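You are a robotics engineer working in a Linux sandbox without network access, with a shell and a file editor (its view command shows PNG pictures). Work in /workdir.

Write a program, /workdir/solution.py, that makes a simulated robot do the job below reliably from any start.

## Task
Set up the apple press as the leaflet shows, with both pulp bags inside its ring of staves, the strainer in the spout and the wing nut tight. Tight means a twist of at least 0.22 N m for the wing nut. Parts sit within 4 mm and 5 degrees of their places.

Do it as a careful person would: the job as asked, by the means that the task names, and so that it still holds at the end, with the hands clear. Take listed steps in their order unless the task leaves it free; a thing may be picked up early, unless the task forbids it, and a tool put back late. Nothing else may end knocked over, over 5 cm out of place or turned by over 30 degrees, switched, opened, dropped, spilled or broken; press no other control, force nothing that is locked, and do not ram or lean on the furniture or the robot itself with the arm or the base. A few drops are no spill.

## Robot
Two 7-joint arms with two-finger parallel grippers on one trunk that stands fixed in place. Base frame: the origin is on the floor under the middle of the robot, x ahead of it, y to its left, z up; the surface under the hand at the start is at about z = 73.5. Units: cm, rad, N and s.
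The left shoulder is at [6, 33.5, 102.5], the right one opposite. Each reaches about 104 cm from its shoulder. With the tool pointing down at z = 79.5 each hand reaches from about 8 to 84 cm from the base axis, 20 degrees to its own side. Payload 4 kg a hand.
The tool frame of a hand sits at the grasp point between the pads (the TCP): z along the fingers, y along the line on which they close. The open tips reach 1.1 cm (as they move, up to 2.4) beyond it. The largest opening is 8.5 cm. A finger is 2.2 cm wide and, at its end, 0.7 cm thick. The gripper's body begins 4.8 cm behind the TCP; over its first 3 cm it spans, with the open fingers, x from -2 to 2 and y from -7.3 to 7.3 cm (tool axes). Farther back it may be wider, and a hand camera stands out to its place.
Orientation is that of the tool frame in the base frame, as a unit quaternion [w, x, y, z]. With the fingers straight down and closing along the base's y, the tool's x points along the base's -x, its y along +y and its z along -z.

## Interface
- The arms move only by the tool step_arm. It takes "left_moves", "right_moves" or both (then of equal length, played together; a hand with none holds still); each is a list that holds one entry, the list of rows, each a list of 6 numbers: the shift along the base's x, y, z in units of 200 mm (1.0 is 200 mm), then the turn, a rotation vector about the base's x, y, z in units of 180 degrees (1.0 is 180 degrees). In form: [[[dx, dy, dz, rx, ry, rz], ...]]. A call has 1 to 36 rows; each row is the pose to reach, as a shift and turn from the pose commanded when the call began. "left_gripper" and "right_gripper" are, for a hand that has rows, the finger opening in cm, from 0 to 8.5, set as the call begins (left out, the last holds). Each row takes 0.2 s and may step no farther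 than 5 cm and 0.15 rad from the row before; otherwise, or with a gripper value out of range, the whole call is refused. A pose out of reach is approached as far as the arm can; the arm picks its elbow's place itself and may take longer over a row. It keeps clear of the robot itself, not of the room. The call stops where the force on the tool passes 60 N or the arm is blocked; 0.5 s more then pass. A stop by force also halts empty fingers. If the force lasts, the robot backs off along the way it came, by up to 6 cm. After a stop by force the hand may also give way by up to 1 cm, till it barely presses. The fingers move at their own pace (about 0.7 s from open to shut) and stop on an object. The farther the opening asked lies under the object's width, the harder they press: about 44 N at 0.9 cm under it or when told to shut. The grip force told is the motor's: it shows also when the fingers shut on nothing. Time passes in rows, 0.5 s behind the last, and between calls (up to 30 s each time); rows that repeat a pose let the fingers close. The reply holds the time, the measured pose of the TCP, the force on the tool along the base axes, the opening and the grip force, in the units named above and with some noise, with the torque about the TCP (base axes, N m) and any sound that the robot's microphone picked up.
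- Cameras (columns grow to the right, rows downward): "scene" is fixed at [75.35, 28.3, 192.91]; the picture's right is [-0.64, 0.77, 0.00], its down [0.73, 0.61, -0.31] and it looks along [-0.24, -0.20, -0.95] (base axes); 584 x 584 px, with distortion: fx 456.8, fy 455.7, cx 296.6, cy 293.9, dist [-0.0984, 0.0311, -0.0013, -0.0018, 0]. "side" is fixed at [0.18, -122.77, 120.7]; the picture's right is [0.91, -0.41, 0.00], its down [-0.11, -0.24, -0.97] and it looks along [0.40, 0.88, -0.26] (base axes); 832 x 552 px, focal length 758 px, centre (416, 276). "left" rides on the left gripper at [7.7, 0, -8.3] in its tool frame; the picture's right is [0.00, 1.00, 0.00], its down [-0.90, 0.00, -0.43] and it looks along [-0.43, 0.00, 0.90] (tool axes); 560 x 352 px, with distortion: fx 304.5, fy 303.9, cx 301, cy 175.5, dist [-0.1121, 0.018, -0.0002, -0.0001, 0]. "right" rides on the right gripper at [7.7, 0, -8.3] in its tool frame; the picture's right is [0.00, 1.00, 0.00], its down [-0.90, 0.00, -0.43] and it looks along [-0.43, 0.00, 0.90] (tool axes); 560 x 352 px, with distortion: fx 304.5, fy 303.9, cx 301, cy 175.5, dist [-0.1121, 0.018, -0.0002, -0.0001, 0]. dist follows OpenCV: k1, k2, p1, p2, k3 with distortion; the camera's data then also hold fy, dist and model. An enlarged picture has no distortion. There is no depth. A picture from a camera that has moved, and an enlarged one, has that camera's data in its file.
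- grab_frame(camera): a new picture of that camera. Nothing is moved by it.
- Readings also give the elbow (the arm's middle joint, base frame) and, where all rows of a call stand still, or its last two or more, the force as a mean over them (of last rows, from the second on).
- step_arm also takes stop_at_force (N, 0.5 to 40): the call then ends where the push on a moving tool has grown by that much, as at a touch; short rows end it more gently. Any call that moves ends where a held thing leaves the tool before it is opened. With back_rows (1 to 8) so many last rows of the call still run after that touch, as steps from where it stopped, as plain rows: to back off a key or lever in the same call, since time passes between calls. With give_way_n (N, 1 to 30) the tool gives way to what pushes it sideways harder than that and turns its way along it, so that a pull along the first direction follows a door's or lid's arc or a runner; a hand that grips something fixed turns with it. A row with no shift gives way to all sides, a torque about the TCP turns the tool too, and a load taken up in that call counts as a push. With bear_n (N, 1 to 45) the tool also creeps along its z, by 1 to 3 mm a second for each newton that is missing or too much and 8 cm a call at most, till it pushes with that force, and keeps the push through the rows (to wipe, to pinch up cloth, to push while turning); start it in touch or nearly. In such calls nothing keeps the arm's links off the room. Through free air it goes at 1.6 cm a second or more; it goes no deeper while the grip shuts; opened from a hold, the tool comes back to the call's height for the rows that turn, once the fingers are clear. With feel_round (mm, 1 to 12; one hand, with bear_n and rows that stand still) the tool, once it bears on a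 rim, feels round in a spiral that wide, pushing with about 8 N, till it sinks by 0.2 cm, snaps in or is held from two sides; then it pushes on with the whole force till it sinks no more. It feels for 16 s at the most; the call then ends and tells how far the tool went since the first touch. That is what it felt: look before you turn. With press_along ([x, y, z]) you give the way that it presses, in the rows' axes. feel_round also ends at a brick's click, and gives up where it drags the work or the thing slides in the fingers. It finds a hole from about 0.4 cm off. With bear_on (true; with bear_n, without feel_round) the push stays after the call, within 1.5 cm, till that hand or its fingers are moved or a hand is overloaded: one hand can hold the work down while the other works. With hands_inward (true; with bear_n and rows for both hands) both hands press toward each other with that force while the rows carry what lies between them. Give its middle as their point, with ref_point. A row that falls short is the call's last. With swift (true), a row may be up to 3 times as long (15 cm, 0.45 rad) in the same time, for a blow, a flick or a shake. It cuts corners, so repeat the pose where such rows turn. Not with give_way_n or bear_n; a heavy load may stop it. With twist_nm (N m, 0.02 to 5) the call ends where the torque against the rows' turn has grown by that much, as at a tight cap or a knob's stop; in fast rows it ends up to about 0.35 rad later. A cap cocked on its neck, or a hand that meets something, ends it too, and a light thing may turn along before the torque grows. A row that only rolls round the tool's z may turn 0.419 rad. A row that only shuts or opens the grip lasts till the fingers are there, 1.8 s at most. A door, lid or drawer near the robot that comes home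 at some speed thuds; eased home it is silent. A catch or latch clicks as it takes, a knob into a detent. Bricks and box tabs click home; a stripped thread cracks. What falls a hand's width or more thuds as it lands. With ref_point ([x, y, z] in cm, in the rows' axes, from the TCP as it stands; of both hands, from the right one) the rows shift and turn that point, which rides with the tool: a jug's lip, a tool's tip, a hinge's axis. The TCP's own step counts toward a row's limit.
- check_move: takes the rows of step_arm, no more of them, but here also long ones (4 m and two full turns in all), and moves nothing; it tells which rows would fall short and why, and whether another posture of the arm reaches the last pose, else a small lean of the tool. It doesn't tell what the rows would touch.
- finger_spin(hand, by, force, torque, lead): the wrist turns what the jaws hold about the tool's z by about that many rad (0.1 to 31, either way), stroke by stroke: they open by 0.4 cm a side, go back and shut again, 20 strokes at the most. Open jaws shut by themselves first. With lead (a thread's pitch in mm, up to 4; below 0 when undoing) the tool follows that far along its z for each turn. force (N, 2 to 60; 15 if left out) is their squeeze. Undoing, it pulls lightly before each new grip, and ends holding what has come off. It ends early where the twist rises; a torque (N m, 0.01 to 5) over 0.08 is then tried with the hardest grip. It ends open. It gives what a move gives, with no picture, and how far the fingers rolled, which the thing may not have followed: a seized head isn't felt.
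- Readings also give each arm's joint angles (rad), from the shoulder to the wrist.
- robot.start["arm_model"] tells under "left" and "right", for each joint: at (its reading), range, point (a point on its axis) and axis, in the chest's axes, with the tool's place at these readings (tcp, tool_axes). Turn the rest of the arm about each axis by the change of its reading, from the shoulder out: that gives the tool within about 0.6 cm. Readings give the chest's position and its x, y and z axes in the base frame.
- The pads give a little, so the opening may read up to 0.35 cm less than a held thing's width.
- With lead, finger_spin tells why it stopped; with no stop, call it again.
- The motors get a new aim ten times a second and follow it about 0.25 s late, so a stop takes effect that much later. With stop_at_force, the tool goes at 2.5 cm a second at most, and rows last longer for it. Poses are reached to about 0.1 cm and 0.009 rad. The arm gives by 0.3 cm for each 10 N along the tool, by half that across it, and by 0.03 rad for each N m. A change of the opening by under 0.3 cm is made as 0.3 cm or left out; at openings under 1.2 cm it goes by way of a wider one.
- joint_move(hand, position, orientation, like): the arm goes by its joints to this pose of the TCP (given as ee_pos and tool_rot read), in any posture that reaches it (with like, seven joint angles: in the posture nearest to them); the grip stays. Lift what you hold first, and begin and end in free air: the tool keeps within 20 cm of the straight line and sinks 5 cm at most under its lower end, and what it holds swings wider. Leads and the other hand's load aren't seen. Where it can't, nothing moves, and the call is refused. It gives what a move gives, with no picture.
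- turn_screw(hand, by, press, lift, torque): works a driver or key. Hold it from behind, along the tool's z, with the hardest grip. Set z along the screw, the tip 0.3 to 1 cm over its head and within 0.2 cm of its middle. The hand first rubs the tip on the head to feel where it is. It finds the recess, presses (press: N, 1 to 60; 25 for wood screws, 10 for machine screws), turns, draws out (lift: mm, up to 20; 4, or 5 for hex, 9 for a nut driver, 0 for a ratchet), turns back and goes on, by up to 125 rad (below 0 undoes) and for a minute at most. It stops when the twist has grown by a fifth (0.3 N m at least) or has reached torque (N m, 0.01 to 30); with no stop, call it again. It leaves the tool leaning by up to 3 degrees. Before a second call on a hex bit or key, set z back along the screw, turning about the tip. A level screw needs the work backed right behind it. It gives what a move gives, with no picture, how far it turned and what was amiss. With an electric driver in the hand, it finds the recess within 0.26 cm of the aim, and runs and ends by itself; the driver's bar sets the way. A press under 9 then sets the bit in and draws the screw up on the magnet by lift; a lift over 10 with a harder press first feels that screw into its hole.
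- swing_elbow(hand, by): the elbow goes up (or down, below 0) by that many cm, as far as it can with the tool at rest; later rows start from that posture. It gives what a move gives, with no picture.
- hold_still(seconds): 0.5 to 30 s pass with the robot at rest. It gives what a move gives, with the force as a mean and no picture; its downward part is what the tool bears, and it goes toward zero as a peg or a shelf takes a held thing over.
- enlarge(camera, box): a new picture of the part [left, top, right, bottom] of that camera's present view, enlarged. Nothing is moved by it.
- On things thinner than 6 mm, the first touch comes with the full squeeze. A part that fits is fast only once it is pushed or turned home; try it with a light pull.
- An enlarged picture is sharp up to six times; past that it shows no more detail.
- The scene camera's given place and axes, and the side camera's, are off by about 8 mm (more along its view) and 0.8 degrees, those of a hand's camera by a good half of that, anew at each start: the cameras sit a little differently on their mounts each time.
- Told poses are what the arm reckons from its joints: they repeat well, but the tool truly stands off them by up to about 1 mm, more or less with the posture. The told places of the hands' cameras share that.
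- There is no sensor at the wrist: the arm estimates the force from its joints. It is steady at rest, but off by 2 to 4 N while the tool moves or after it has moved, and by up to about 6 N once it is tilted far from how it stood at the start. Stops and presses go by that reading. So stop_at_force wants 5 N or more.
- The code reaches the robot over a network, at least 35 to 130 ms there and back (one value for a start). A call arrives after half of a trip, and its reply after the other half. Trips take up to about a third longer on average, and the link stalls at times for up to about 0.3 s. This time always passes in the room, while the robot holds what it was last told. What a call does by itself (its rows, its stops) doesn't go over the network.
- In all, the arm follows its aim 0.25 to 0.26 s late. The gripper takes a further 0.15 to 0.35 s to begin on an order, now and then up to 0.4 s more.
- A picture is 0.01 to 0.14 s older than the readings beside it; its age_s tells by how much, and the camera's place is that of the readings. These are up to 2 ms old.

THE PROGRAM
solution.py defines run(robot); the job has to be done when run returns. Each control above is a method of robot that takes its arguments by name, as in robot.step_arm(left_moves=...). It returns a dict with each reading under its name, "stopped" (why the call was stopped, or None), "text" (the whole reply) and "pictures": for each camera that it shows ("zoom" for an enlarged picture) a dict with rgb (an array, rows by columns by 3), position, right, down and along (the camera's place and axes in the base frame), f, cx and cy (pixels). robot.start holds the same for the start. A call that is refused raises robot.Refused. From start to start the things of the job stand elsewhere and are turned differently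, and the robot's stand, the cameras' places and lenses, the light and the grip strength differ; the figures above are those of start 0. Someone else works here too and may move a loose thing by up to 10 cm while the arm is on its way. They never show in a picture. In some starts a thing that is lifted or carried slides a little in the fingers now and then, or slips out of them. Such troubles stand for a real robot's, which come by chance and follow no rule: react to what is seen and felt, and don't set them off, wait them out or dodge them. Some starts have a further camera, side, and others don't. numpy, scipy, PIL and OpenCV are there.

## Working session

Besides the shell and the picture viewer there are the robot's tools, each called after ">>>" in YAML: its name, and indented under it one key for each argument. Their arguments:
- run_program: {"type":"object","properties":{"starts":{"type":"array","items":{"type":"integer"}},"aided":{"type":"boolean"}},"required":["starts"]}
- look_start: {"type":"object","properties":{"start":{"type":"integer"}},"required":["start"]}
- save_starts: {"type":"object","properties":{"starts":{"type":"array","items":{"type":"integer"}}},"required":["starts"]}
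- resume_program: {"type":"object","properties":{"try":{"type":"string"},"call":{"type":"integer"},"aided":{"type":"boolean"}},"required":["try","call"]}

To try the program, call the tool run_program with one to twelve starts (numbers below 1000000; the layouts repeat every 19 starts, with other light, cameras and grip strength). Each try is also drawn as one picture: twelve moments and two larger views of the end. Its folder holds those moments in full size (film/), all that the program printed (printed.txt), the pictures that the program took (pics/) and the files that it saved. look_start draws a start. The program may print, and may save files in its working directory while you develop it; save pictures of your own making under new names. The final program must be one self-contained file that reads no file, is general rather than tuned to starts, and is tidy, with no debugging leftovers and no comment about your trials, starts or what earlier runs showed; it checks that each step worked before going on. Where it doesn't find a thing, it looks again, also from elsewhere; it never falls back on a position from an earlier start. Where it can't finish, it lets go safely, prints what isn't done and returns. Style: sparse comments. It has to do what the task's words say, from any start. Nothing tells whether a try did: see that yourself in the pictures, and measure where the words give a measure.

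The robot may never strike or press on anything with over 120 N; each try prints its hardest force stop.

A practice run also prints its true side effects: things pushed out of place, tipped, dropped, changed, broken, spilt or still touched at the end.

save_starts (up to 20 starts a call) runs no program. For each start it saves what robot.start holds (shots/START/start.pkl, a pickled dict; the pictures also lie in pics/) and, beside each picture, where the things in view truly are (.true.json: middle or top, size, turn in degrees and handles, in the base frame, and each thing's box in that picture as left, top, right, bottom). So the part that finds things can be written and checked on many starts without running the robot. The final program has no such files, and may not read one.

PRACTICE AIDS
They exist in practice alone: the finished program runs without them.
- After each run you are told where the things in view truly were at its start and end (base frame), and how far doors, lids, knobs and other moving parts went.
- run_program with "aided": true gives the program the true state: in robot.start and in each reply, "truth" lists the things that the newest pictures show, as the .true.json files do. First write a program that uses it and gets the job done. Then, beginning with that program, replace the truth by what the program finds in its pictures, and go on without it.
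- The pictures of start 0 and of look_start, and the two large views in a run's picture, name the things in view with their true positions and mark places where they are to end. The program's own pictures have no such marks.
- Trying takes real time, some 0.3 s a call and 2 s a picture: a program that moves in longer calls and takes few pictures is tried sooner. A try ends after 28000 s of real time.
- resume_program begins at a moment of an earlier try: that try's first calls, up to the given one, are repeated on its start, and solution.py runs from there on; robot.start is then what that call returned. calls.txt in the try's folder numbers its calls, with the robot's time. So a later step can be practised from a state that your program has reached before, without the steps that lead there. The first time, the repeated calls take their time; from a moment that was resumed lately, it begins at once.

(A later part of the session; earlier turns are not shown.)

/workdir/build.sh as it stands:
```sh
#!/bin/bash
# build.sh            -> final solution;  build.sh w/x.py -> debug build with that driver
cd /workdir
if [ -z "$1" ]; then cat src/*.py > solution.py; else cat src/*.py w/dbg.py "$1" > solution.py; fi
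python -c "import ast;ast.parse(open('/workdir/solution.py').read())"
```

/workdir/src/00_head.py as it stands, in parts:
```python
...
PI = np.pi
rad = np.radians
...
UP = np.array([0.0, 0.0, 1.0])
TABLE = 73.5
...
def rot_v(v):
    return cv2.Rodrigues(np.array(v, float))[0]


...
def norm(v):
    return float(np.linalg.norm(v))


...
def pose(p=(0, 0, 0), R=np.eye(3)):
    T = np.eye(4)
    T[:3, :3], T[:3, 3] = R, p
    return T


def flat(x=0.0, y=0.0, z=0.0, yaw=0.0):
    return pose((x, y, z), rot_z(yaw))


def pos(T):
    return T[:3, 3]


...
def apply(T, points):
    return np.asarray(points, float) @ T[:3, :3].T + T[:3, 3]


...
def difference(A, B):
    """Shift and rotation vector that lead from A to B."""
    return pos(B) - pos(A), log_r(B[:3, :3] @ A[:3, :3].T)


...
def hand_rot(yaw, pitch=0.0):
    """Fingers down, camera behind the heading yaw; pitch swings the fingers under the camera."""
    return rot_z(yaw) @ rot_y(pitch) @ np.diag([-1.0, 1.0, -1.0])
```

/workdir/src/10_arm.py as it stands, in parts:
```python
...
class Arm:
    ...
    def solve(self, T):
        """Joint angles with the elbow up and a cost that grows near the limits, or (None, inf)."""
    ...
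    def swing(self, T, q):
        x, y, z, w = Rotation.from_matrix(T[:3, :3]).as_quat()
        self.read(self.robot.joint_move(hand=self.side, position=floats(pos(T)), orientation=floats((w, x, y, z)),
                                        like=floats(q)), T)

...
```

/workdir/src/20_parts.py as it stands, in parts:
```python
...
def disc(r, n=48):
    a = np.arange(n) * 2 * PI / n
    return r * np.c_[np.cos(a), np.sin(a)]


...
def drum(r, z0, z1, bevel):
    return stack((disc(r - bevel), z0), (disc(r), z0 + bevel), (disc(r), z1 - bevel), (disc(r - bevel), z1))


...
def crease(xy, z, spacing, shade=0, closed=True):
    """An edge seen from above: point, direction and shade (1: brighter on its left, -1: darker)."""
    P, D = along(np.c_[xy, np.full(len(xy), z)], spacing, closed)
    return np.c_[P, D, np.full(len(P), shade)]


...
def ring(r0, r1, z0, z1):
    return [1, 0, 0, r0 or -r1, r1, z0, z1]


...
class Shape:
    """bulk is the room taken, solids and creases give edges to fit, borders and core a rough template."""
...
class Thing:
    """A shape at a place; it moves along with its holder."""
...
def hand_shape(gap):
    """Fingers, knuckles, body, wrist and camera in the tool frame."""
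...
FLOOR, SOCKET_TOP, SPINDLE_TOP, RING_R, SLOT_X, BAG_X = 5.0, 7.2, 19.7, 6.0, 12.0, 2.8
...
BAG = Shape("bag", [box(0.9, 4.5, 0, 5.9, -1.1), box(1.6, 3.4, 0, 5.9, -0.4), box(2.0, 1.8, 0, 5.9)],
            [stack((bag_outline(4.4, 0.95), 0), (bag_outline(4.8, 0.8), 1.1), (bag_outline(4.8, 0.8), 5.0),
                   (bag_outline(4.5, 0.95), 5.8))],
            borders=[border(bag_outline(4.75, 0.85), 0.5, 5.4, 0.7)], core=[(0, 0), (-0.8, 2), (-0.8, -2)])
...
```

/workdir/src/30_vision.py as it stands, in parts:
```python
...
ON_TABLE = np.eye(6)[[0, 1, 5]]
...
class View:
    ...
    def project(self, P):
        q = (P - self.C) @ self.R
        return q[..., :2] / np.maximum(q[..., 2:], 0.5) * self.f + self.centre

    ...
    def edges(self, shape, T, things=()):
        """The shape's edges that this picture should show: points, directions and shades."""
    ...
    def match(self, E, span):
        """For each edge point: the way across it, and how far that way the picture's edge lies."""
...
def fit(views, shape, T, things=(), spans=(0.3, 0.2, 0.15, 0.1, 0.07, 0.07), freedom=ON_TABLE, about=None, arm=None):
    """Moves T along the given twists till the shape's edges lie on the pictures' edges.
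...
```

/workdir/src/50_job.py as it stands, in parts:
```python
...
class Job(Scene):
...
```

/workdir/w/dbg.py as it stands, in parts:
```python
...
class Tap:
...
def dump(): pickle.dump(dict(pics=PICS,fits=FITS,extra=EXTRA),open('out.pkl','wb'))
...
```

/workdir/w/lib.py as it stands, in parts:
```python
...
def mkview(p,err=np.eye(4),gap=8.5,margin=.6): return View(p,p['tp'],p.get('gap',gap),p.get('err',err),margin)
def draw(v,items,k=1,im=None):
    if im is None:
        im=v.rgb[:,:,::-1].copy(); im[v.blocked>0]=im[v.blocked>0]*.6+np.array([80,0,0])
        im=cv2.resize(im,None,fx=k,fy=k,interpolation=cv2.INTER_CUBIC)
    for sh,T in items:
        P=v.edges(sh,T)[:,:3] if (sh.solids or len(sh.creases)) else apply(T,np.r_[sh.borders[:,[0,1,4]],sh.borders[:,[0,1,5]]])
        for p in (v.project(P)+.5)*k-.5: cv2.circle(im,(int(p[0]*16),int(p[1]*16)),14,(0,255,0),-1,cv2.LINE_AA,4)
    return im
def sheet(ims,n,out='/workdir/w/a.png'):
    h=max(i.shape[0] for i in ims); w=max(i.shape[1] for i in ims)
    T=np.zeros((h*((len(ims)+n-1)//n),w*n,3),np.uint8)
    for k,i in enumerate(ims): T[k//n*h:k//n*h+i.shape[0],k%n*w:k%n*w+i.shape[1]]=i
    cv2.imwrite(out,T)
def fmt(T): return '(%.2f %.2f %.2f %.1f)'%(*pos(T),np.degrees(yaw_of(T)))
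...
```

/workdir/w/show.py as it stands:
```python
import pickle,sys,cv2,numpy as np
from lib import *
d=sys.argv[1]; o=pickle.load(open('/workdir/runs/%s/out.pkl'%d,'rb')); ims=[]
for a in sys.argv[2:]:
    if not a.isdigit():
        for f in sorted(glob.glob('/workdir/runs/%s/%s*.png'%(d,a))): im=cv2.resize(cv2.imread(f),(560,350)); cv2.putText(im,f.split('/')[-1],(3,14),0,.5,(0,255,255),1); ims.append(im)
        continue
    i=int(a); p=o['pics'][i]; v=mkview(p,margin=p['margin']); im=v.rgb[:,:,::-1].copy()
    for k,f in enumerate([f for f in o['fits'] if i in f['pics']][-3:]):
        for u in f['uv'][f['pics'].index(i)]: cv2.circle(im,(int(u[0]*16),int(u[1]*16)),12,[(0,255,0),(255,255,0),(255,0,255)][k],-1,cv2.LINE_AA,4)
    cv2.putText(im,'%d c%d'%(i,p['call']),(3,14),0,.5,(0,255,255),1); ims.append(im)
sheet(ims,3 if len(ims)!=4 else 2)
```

View /workdir/w/a.png

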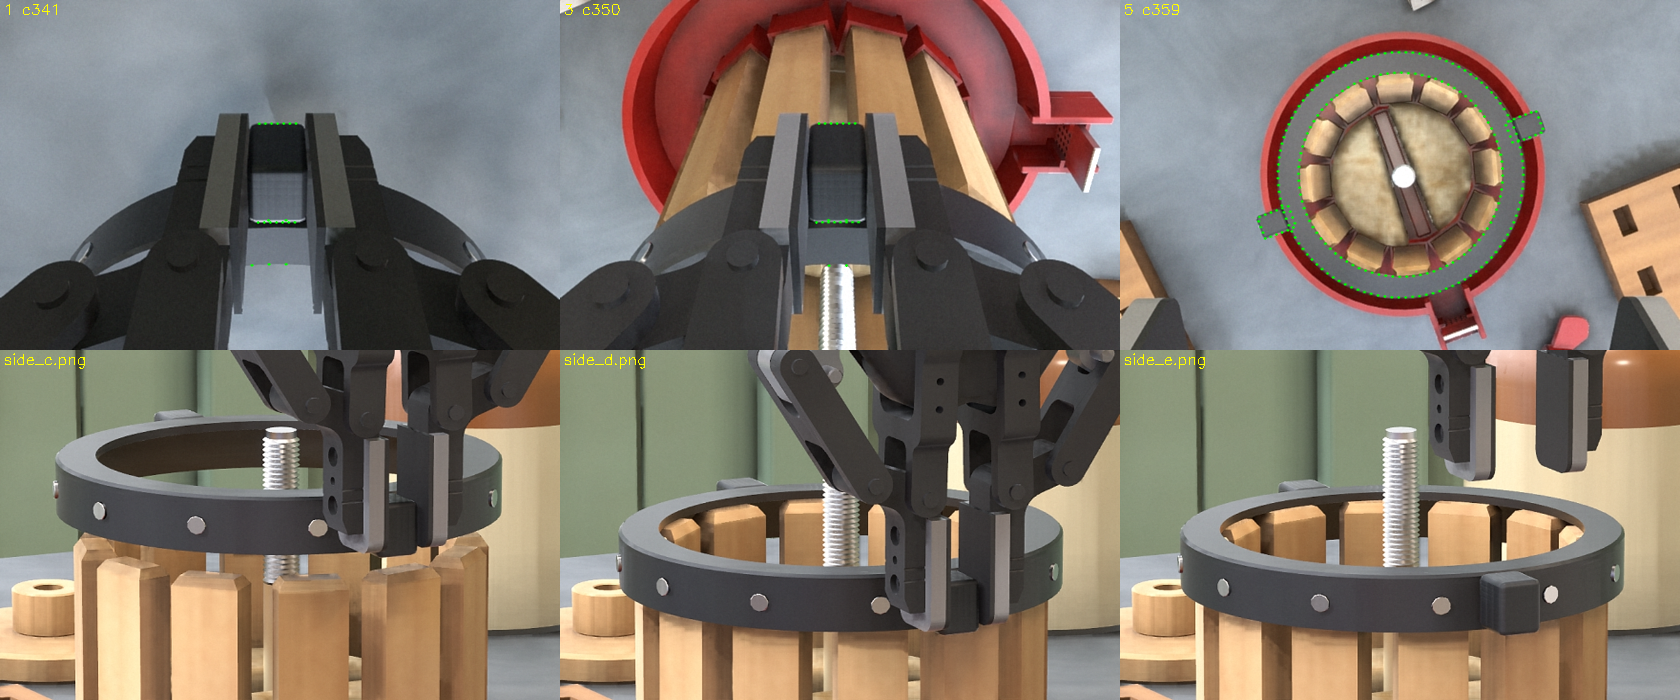

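```bash
cd /workdir
cat > w/e8.py <<'E'
def run(robot):
    j=Job(Tap(robot)); arm=j.right
    try:
        c=robot.start['pictures']['side']; P=np.array([35,-45,100.]); d=P-c['position']; a=np.arctan2(d[1],d[0])
        for k,y in enumerate((a+PI/2,a+PI,a+PI*3/2,a)):
            T=pose(P,hand_rot(y)); arm.swing(T,arm.solve(T)[0])
            H,W=c['rgb'].shape[:2]; d=P+17*UP-c['position']; z=d@c['along']; u=c['cx']+c['f']*(d@c['right'])/z; v=c['cy']+c['f']*(d@c['down'])/z; h=22*c['f']/z
            p=robot.enlarge(camera='side',box=[float(max(0,u-h*.7)),float(max(0,v-h)),float(u+h*.7),float(v+h)])['pictures']['zoom']; im=p['rgb'][:,:,::-1].copy()
            Q=apply(arm.T,hand_shape(8.5).cloud)-p['position']; uv=np.c_[Q@p['right'],Q@p['down']]/(Q@p['along'])[:,None]*p['f']+[p['cx'],p['cy']]
            for x in uv: cv2.circle(im,(int(x[0]),int(x[1])),1,(0,255,0),-1)
            cv2.imwrite('side_%d.png'%k,im)
    finally: dump()
E
./build.sh w/e8.py
```

```text
(no output)
```

>>> run_program:
  starts: [0]

```text
start 0: the program ran to its end; ended at 35 s after 8 calls; force stops 0; side effects: none; picture: runs/017_start0/film.png
truly, at the start (base frame, cm): apple press pan middle [54.5, 2.1, 83.4], turned -90.0 degrees; beech stave middle [46.2, 31.7, 79.6], turned 6.0 degrees; beech stave middle [51.5, 32.3, 79.6], turned 6.0 degrees; beech stave middle [56.9, 32.9, 79.6], turned 6.0 degrees; beech stave middle [46.8, 26.5, 79.6], turned 6.0 degrees; beech stave middle [52.1, 27.1, 79.6], turned 6.0 degrees; beech stave middle [57.5, 27.7, 79.6], turned 6.0 degrees; beech stave middle [34.9, -14.0, 79.6], turned 1.0 degrees; beech stave middle [40.3, -13.9, 79.6], turned 1.0 degrees; beech stave middle [45.7, -13.8, 79.6], turned 1.0 degrees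; beech stave middle [35.0, -19.2, 79.6], turned 1.0 degrees; beech stave middle [40.4, -19.1, 79.6], turned 1.0 degrees; beech stave middle [45.8, -19.0, 79.6], turned 1.0 degrees; apple pulp bag middle [34.2, 8.1, 76.5], turned 154.0 degrees; apple pulp bag middle [33.6, 53.8, 76.5], turned 16.0 degrees; spout strainer middle [34.6, 27.8, 75.8], turned -95.0 degrees
truly, at the end (base frame, cm): apple press pan middle [54.5, 2.1, 83.4], turned -90.0 degrees; beech stave middle [46.2, 31.7, 79.6], turned 6.0 degrees; beech stave middle [51.5, 32.3, 79.6], turned 6.0 degrees; beech stave middle [56.9, 32.9, 79.6], turned 6.0 degrees; beech stave middle [46.8, 26.5, 79.6], turned 6.0 degrees; beech stave middle [52.1, 27.1, 79.6], turned 6.0 degrees; beech stave middle [57.5, 27.7, 79.6], turned 6.0 degrees; beech stave middle [34.9, -14.0, 79.6], turned 1.0 degrees; beech stave middle [40.3, -13.9, 79.6], turned 1.0 degrees; beech stave middle [45.7, -13.8, 79.6], turned 1.0 degrees; beech stave middle [35.0, -19.2, 79.6], turned 1.0 degrees; beech stave middle [40.4, -19.1, 79.6], turned 1.0 degrees; beech stave middle [45.8, -19.0, 79.6], turned 1.0 degrees; apple pulp bag middle [34.2, 8.1, 76.5], turned 154.0 degrees; apple pulp bag middle [33.6, 53.8, 76.5], turned 16.0 degrees; spout strainer middle [34.6, 27.8, 75.8], turned -95.0 degrees
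```

```bash
cd /workdir/w && python - <<'E'
from lib import *
ims=[cv2.imread('../runs/017_start0/side_%d.png'%k) for k in range(4)]; print(ims[0].shape); sheet(ims,4)
E
```

```text
(552, 832, 3)
```

View /workdir/w/a.png

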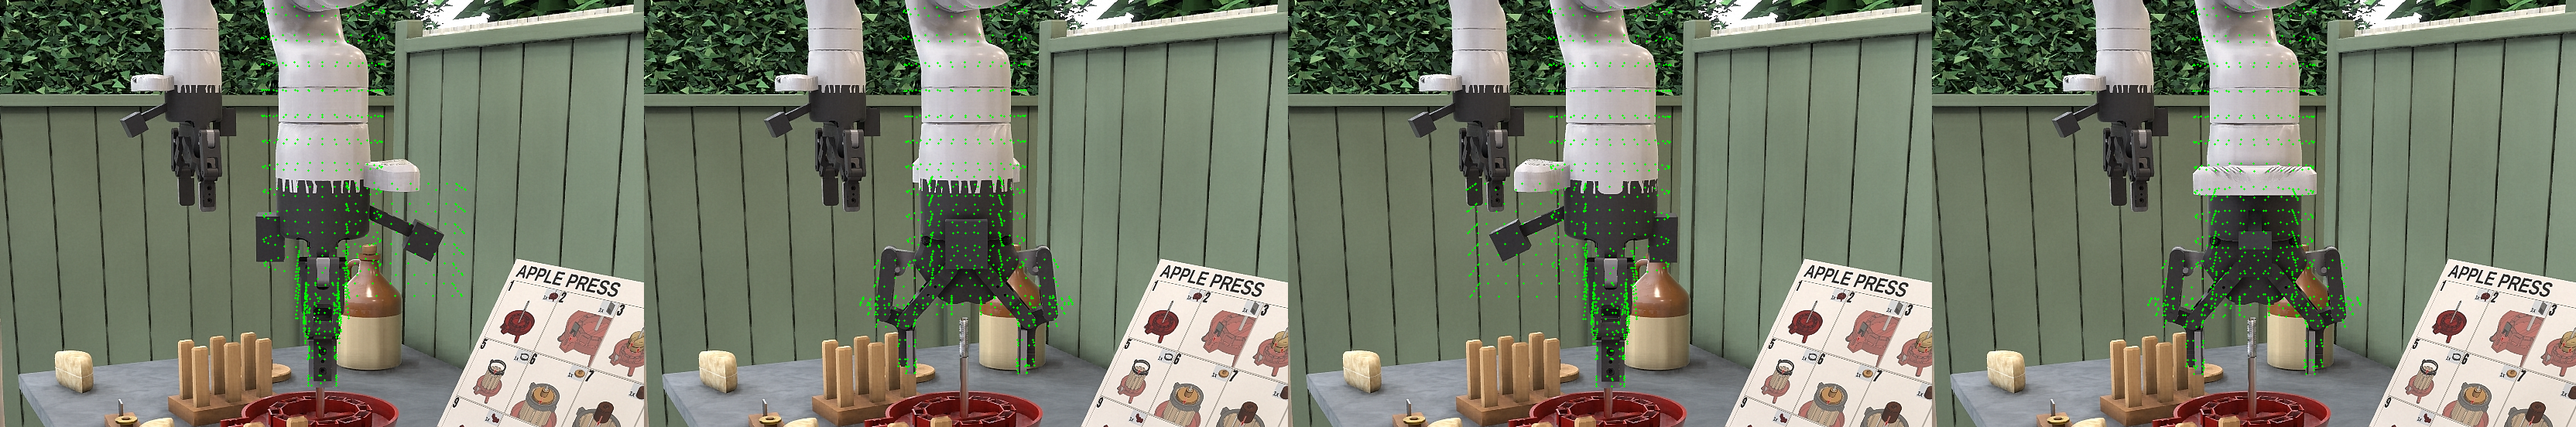

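```bash
cd /workdir && sed -n '31,104p' runs/009_start0/log.txt | cut -c1-150 | grep -E "fit|gripper|force': 13"; grep "fit stave" runs/009_start0/log.txt | awk '{print}' | cut -d' ' -f 9- | head -12; cd w; python show.py 009_start0 23 24 25 28 29 20 34 35 36
```

```text
[49] fit tray pics [19] (34.38 25.32 73.50 y85.5 t0.0) moved [ 0.09 -0.03  0.  ] [0.   0.   0.05] share 1.00
[50]   step r 2 {'right_gripper': 1.8} t137 [ 30.04 -53.98 109.98] g 1.83 F [0.1 0.5 0.2] M [ 0.11  0.08 -0.08]  
[55] fit strainer pics [20] (34.66 27.82 73.90 y-95.1 t0.0) moved [ 0.07 -0.09  0.  ] [ 0.    0.   -0.65] share 0.81
[57]   step r 2 {'right_gripper': 0.0} t157 [34.68 27.79 78.93] g 0.27 F [-1.   0.6  2.4] M [ 0.01 -0.09  0.07]  
[62] fit strainer pics [21] (43.77 2.29 82.90 y-90.3 t0.1) moved [0.01 0.08 0.38] [ 0.02 -0.    0.  ] share 1.00
[62] fit pan pics [21] (55.76 2.11 73.50 y179.7 t0.0) moved [ 0.   -0.04  0.  ] [ 0.    0.   -0.02] share 0.95
[64]   step r 3 {'stop_at_force': 13} t168 [43.79  2.18 83.54] g 0.27 F [-2.9 -1.4 10.6] M [ 0.04 -0.07  0.12]  
[66]   step r 2 {'right_gripper': 1.5} t170 [43.79  2.17 83.54] g 1.47 F [-1.   0.2  1.4] M [ 0.08 -0.15  0.09]  
[68] fit strainer pics [22] (43.83 2.19 78.50 y-89.4 t0.0) moved [0.07 0.03 0.  ] [0.   0.   0.85] share 0.82
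[72] fit bag pics [23] (33.66 53.88 73.50 y16.4 t0.0) moved [0.05 0.14 0.  ] [0.   0.   1.93] share 0.98
[73]   step l 2 {'left_gripper': 5.6} t185 [30.47 54.96 99.69] g 5.64 F [ 2.7 -0.3 -0.2] M [0.13 0.26 0.25]  
[76] fit bag pics [24] (33.66 53.80 73.50 y15.9 t0.0) moved [-0.   -0.08  0.  ] [ 0.    0.   -0.57] share 0.56
[78]   step l 2 {'left_gripper': 2.4} t198 [32.86 56.42 79.41] g 3.99 F [-1.3 -0.5  1.1] M [ 0.03 -0.12  0.25]  
[83] fit bag pics [25] (55.72 5.08 94.51 y89.5 t1.8) moved [-0.03  0.15  0.01] [ 0.02  1.83 -0.  ] share 0.77
[83] fit pan pics [25] (55.79 2.06 73.50 y-179.8 t0.0) moved [ 0.03 -0.05  0.  ] [0.   0.   0.46] share 0.74
[86]   step l 3 {'stop_at_force': 13} t223 [53.11  4.84 84.39] g 3.99 F [1.8 0.2 8.4] M [0.21 0.45 0.44]  
[88]   step l 2 {'left_gripper': 4.25} t225 [53.1   4.84 84.39] g 4.29 F [ 2.  -0.8  2.2] M [0.18 0.35 0.44]  
[90] fit bag pics [26] (55.81 4.94 78.50 y89.8 t0.0) moved [0.04 0.08 0.  ] [ 0.    0.   -0.39] share 0.61
[94] fit bag pics [27] (34.22 8.10 73.50 y154.3 t0.0) moved [-0.19 -0.17  0.  ] [0.   0.   1.81] share 0.98
[95]   step r 2 {'right_gripper': 5.6} t235 [ 30.03 -54.01 110.  ] g 5.61 F [0.4 0.1 0.3] M [ 0.06  0.12 -0.06]  
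[99] fit bag pics [28] (34.29 8.20 73.50 y154.5 t0.0) moved [0.07 0.1  0.  ] [0.   0.   0.18] share 0.56
[101]   step r 2 {'right_gripper': 2.4} t254 [35.45 10.63 79.39] g 3.93 F [-0.8 -0.2  0.8] M [ 0.08 -0.14  0.05]  
[106] fit bag pics [29] (56.00 -0.82 94.45 y-89.8 t1.0) moved [ 0.2  -0.14 -0.03] [-0.    0.81  0.  ] share 0.62
[106] fit pan pics [29] (55.74 2.12 73.50 y-180.0 t0.0) moved [-0.05  0.07  0.  ] [ 0.    0.   -0.18] share 0.47
[108]   step r 3 {'stop_at_force': 13} t276 [53.1  -0.67 84.41] g 3.93 F [-3.  -1.8 10. ] M [ 0.14 -0.1   0.11]  
[110]   step r 2 {'right_gripper': 4.25} t278 [53.09 -0.67 84.41] g 4.23 F [-2.5 -0.2  1.8] M [ 0.15 -0.26  0.06]  
[112] fit bag pics [30] (55.89 -0.73 78.50 y-88.1 t0.0) moved [ 0.15 -0.05  0.  ] [0.   0.   1.87] share 0.55
y2.1 t0.0) moved [-0.01  0.02  0.  ] [0.   0.   0.94] share 0.91
y75.0 t0.2) moved [ 0.    0.05 -0.1 ] [ 0.07 -0.02 -0.  ] share 0.82
y76.4 t0.0) moved [-0.07 -0.01  0.  ] [0.   0.   0.97] share 0.84
y-178.0 t0.0) moved [ 0.07 -0.04  0.  ] [0.   0.   0.87] share 0.89
y105.5 t0.2) moved [-0.02  0.11 -0.03] [-0.08 -0.02  0.  ] share 0.62
y106.2 t0.0) moved [-0.04 -0.1   0.  ] [0.   0.   0.75] share 0.87
y0.9 t0.0) moved [-0.06 -0.02  0.  ] [ 0.    0.   -0.25] share 0.86
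y-134.3 t0.3) moved [ 0.   -0.06  0.01] [-0.2  0.2  0. ] share 0.63
y-135.1 t0.0) moved [0.05 0.03 0.  ] [0.   0.   0.15] share 0.75
y2.1 t0.0) moved [0.01 0.04 0.  ] [0.   0.   0.97] share 0.89
y134.7 t0.2) moved [-0.04  0.06 -0.07] [ 0.13  0.13 -0.  ] share 0.76
y135.7 t0.0) moved [-0.01 -0.11  0.  ] [0.   0.   0.21] share 0.84
```

View /workdir/w/a.png

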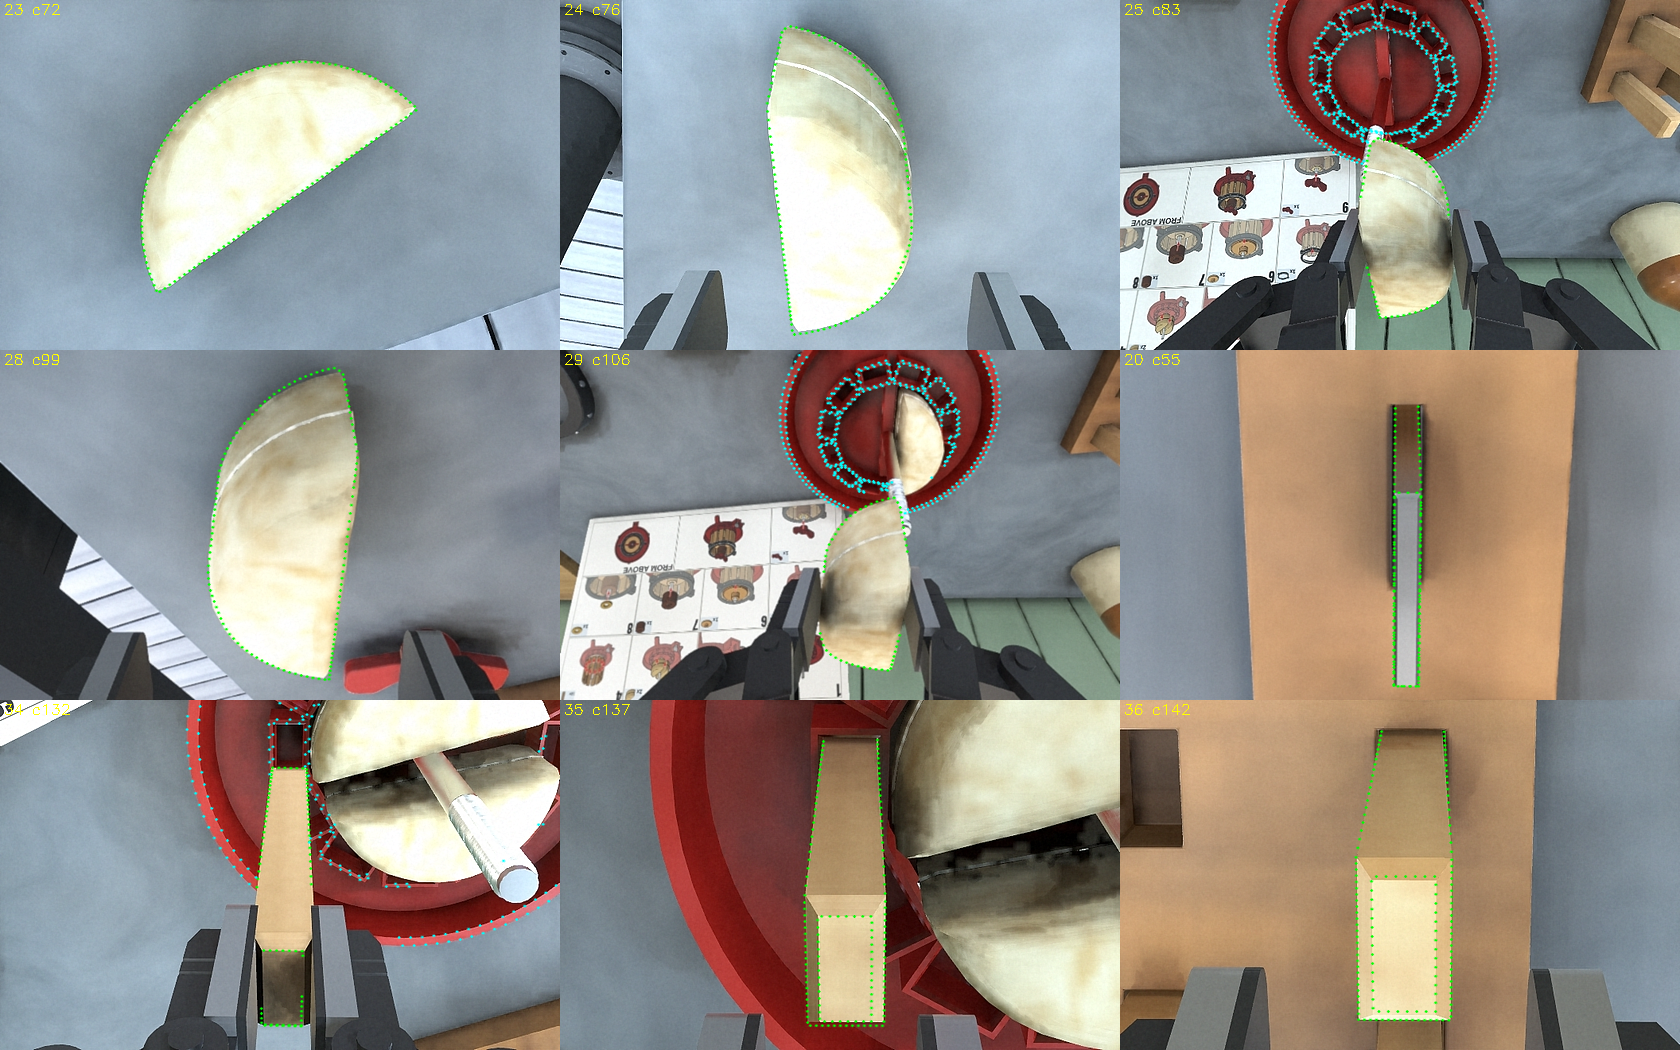

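```bash
cd /workdir/w && cat >> lib.py <<'E'
def load(d):
    o=pickle.load(open('/workdir/runs/%s/out.pkl'%d,'rb')); o['V']=lambda i:mkview(o['pics'][i],margin=o['pics'][i]['margin'])
    for f in o['fits']: f['th']=[Thing(globals()[n],T) for n,T in f['things']]; f['sh']=globals()[f['shape']]
    return o
E
python - <<'E'
from lib import *
o=load('009_start0')
for f in o['fits']:
    if f['shape']=='BAG':
        v=o['V'](f['pics'][0])
        for fr in (np.eye(6),ON_TABLE):
            T,s=fit([v],BAG,f['T0'],f['th'],(.4,.3,.3,.2,.2,.15,.15,.1,.1),fr); d=difference(f['T0'],T); print(f['pics'],fmt(T),d[0],np.degrees(d[1]),'%.2f'%s,end=' | ')
        print()
pan=o['extra']['marks']['staves'][1]['things'][0][1]
for seat in (flat(0,BAG_X,FLOOR,PI/2),flat(0,-BAG_X,FLOOR,-PI/2)):
    for ids in ([30],[34,35],[34,35,37,38,40,41,43,44]):
        T,s=fit([o['V'](i) for i in ids],BAG,pan@seat,(),(.4,.3,.3,.2,.2,.15,.15,.1,.1)); print(ids,fmt(T),'%.2f'%s)
o2=load('016_start0')
E
python show.py 009_start0 25 26 30 side_86 side_108 29
```

```text
[23] (33.93 53.80 73.73 16.7) [0.323 0.06  0.227] [-1.23  -3.327  2.142] 0.98 | [23] (33.66 53.88 73.50 16.5) [0.049 0.141 0.   ] [0.    0.    1.965] 0.99 | 
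[24] (33.61 54.07 73.64 15.6) [-0.048  0.191  0.142] [ 3.733  0.948 -0.857] 0.94 | [24] (33.67 53.82 73.50 15.8) [ 0.004 -0.062  0.   ] [ 0.     0.    -0.586] 0.84 | 
[25] (55.61 5.11 94.54 91.6) [-0.139  0.178  0.043] [1.072 1.891 2.057] 0.78 | [25] (55.52 5.08 94.50 91.0) [-0.23   0.145  0.   ] [-0.   0.   1.5] 0.89 | 
[26] (55.43 4.97 78.74 89.2) [-0.342  0.112  0.237] [-0.099  3.593 -1.042] 0.97 | [26] (55.80 4.94 78.50 89.7) [0.026 0.085 0.   ] [ 0.     0.    -0.463] 0.74 | 
[27] (34.50 8.46 73.82 154.6) [0.092 0.194 0.315] [ 4.755 -3.627  2.126] 0.98 | [27] (34.22 8.10 73.50 154.3) [-0.185 -0.171  0.   ] [0.    0.    1.816] 0.99 | 
[28] (34.30 8.25 73.56 154.2) [0.079 0.154 0.055] [ 3.026 -0.956 -0.092] 0.85 | [28] (34.29 8.18 73.50 154.4) [0.066 0.08  0.   ] [0.    0.    0.107] 0.80 | 
[29] (55.55 -0.76 94.65 -92.4) [-0.251 -0.082  0.172] [ 0.234  3.27  -2.573] 0.65 | [29] (55.71 -0.79 94.48 -92.9) [-0.086 -0.109  0.   ] [ 0.    -0.    -3.077] 0.64 | 
[30] (55.60 -0.84 78.71 -88.3) [-0.141 -0.156  0.211] [-1.23   2.334  1.6  ] 0.91 | [30] (55.90 -0.73 78.50 -88.3) [ 0.161 -0.047  0.   ] [0.    0.    1.704] 0.70 | 
[30] (55.96 -0.70 78.50 -88.4) 0.76
[34, 35] (56.03 -0.79 78.50 -88.5) 0.87
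[34, 35, 37, 38, 40, 41, 43, 44] (56.04 -0.77 78.50 -88.1) 0.75
[30] (55.80 5.18 78.50 88.0) 0.78
[34, 35] (55.80 5.10 78.50 87.0) 0.73
[34, 35, 37, 38, 40, 41, 43, 44] (55.59 5.12 78.50 92.0) 0.61
```

View /workdir/w/a.png

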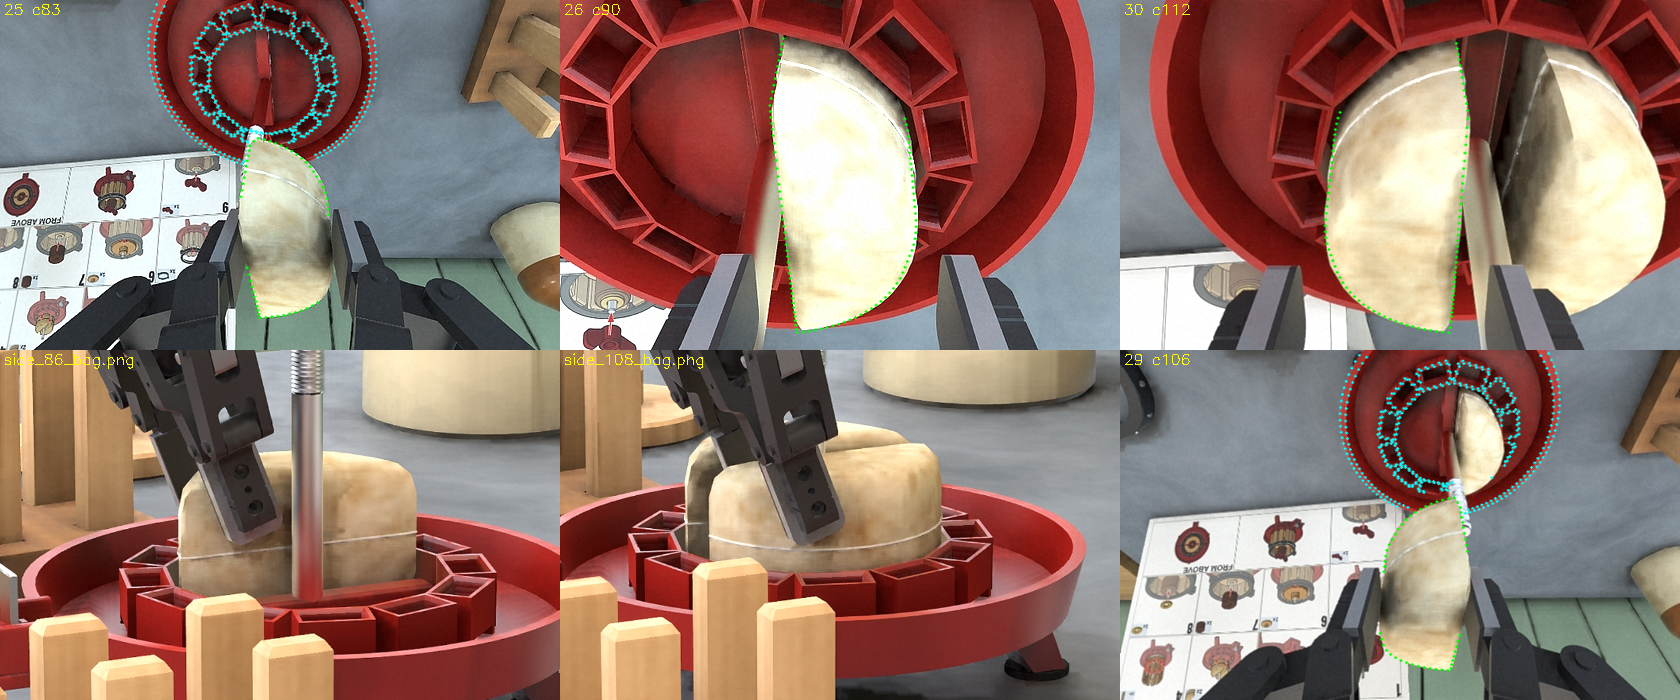

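```bash
cd /workdir/w && sed -n 1,30p t3.py && grep -n "" ../runs/014_start0/log.txt | grep "fit" | head -3 | cut -c1-120
```

```text
from lib import *
from scipy.optimize import least_squares, minimize
o=pickle.load(open('../runs/004_start0/out.pkl','rb'))
EL,TP=pickle.load(open('cal0.pkl','rb'))
class A: cam_error=np.eye(4)
a=A()
V=[mkview(o[k]) for k in o if k.startswith('rpan')]
T,sh=fit(V,PAN,TP,(),(.9,.7,.5,.4,.3,.2,.15,.1,.07,.07),arm=a); print(fmt(T),sh,pos(a.cam_error),np.degrees(log_r(a.cam_error[:3,:3])))
ERR={'left':EL,'right':a.cam_error}; pickle.dump((ERR,TP),open('cal.pkl','wb'))
def views(nm): return [mkview(o[k],ERR[o[k]['side']]) for k in o if k.startswith(nm)]
def pfit(V,mk,x,T,spans=(.3,.2,.12,.08,.06)):
    x=np.r_[x,pos(T)[:2],yaw_of(T)]; n=len(x)-3; z=T[2,3]; x0=x.copy()
    P=lambda x:flat(x[n],x[n+1],z,x[n+2])
    for sp in spans:
        obs=[]
        for v in V:
            E=v.edges(mk(x[:n]),P(x)); m,off,ok=v.match(E,sp); obs.append(v.project((E[:,:3]+m*off[:,None])[ok]))
        def res(x):
            sh=mk(x[:n]); r=[]
            for v,ob in zip(V,obs):
                E=v.edges(sh,P(x)); u=v.project(E[:,:3]); d=v.project(E[:,:3]+.01*E[:,3:6])-u; d/=np.linalg.norm(d,axis=1)[:,None]
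                i=np.linalg.norm(ob[:,None]-u,axis=2).argmin(1); e=ob-u[i]
                r.append((e[:,0]*d[i,1]-e[:,1]*d[i,0])*norm(pos(T)-v.C)/v.f)
            return np.r_[np.concatenate(r),(x-x0)[:n]*.05]
        def jac(x):
            return np.array([np.clip((res(x+d)-res(x-d))/.02,-8,8) for d in np.eye(len(x))*.01]).T
        for _ in range(2):
            r=res(x); J=jac(x); w=1/(1+(r/(.35*sp))**2)**2; w[-n:]=1
            x=x-np.linalg.solve(J.T@(J*w[:,None])+.01*np.eye(len(x)),J.T@(w*r))
    print('  ',x[:n],fmt(P(x)),'med %.3f'%np.median(abs(r)))
5:[451] fit wing nut pics [0] (55.78 2.21 92.62 y165.8 t0.0) moved [ 0.    0.   -0.23] [0.   0.   1.08] share 0.53
13:[458] fit wing nut pics [1] (55.78 2.21 93.12 y94.3 t0.0) moved [0.   0.   0.55] [0.   0.   2.34] share 0.66
21:[463] fit wing nut pics [2] (55.78 2.21 92.86 y95.7 t0.0) moved [ 0.    0.   -0.21] [0.   0.   3.65] share 0.55
```

```bash
cd /workdir/w && cat > t8.py <<'E'
from lib import *
o10,o11,o12,o13=[load(d) for d in ('010_start0','011_start0','012_start0','013_start0')]
def mk(x):
    r,h,b,t,wb=x[:5]; W=np.array([(1.3,x[5]),(3.7,x[6]),(x[7],x[8]),(x[7],x[9]),(3.75,x[10]),(3.35,x[11]),(x[12],x[11]),(1.3,x[13])])
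    c=W.mean(0); Wi=W-wb*np.sign(W-c)*[.7,.7]; Wi[[0,-1],0]=1.3
    return Shape('n',[ring(0,1.4,0,2)],[drum(r,0,h,b)]+[np.array([(s*a,y,z) for A,yy in ((W,t-wb),(Wi,t)) for a,z in A for y in (-yy,yy)]) for s in (1,-1)],[crease(disc(x[14]),h,.12)])
x=np.array([1.38,2.1,.15,.35,.1,.45,1.19,4.0,1.52,2.81,3.21,3.37,2.46,2.2,.8, 36.11,-5.05,rad(156.3),1.4, 55.78,2.21,rad(165.3),19.38]); x0=x.copy(); n=15
P=[lambda x:flat(x[15],x[16],TABLE,x[17])@pose((0,-1.5,x[18]),rot_v((-PI/2,0,0))),lambda x:flat(x[19],x[20],TABLE+x[22],x[21])]
G=[(o10['V'](0),0),(o10['V'](1),0),(o11['V'](0),0),(o12['V'](2),1),(o13['V'](0),1)]
for sp in (.25,.2,.15,.12,.1,.08,.06):
    obs=[]
    for v,g in G:
        E=v.edges(mk(x),P[g](x)); m,off,ok=v.match(E,sp); obs.append(v.project((E[:,:3]+m*off[:,None])[ok]))
    def res(x):
        sh=mk(x); r=[]
        for (v,g),ob in zip(G,obs):
            E=v.edges(sh,P[g](x)); u=v.project(E[:,:3]); d=v.project(E[:,:3]+.01*E[:,3:6])-u; d/=np.linalg.norm(d,axis=1)[:,None]
            i=np.linalg.norm(ob[:,None]-u,axis=2).argmin(1); e=ob-u[i]
            r.append((e[:,0]*d[i,1]-e[:,1]*d[i,0])*norm(pos(P[g](x))-v.C)/v.f)
        return np.r_[np.concatenate(r),(x-x0)*.15]
    for _ in range(2):
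        r=res(x); J=np.array([np.clip((res(x+d)-res(x-d))/.02,-8,8) for d in np.eye(len(x))*.01]).T; w=1/(1+(r/(.35*sp))**2)**2; w[-len(x):]=1
        x=x-np.linalg.solve(J.T@(J*w[:,None])+.01*np.eye(len(x)),J.T@(w*r))
print(x,np.median(abs(r)))
sheet([draw(v,[(mk(x),P[g](x))]) for v,g in G[1:4]],3)
E
python t8.py
```

```text
[ 1.387  2.12   0.111  0.367  0.058  0.453  1.111  3.935  1.368  2.768  3.122  3.301  2.396  2.077  0.801 36.082 -5.075  2.728  1.405 55.715  2.225  2.887 19.568] 0.013423462484791811
```

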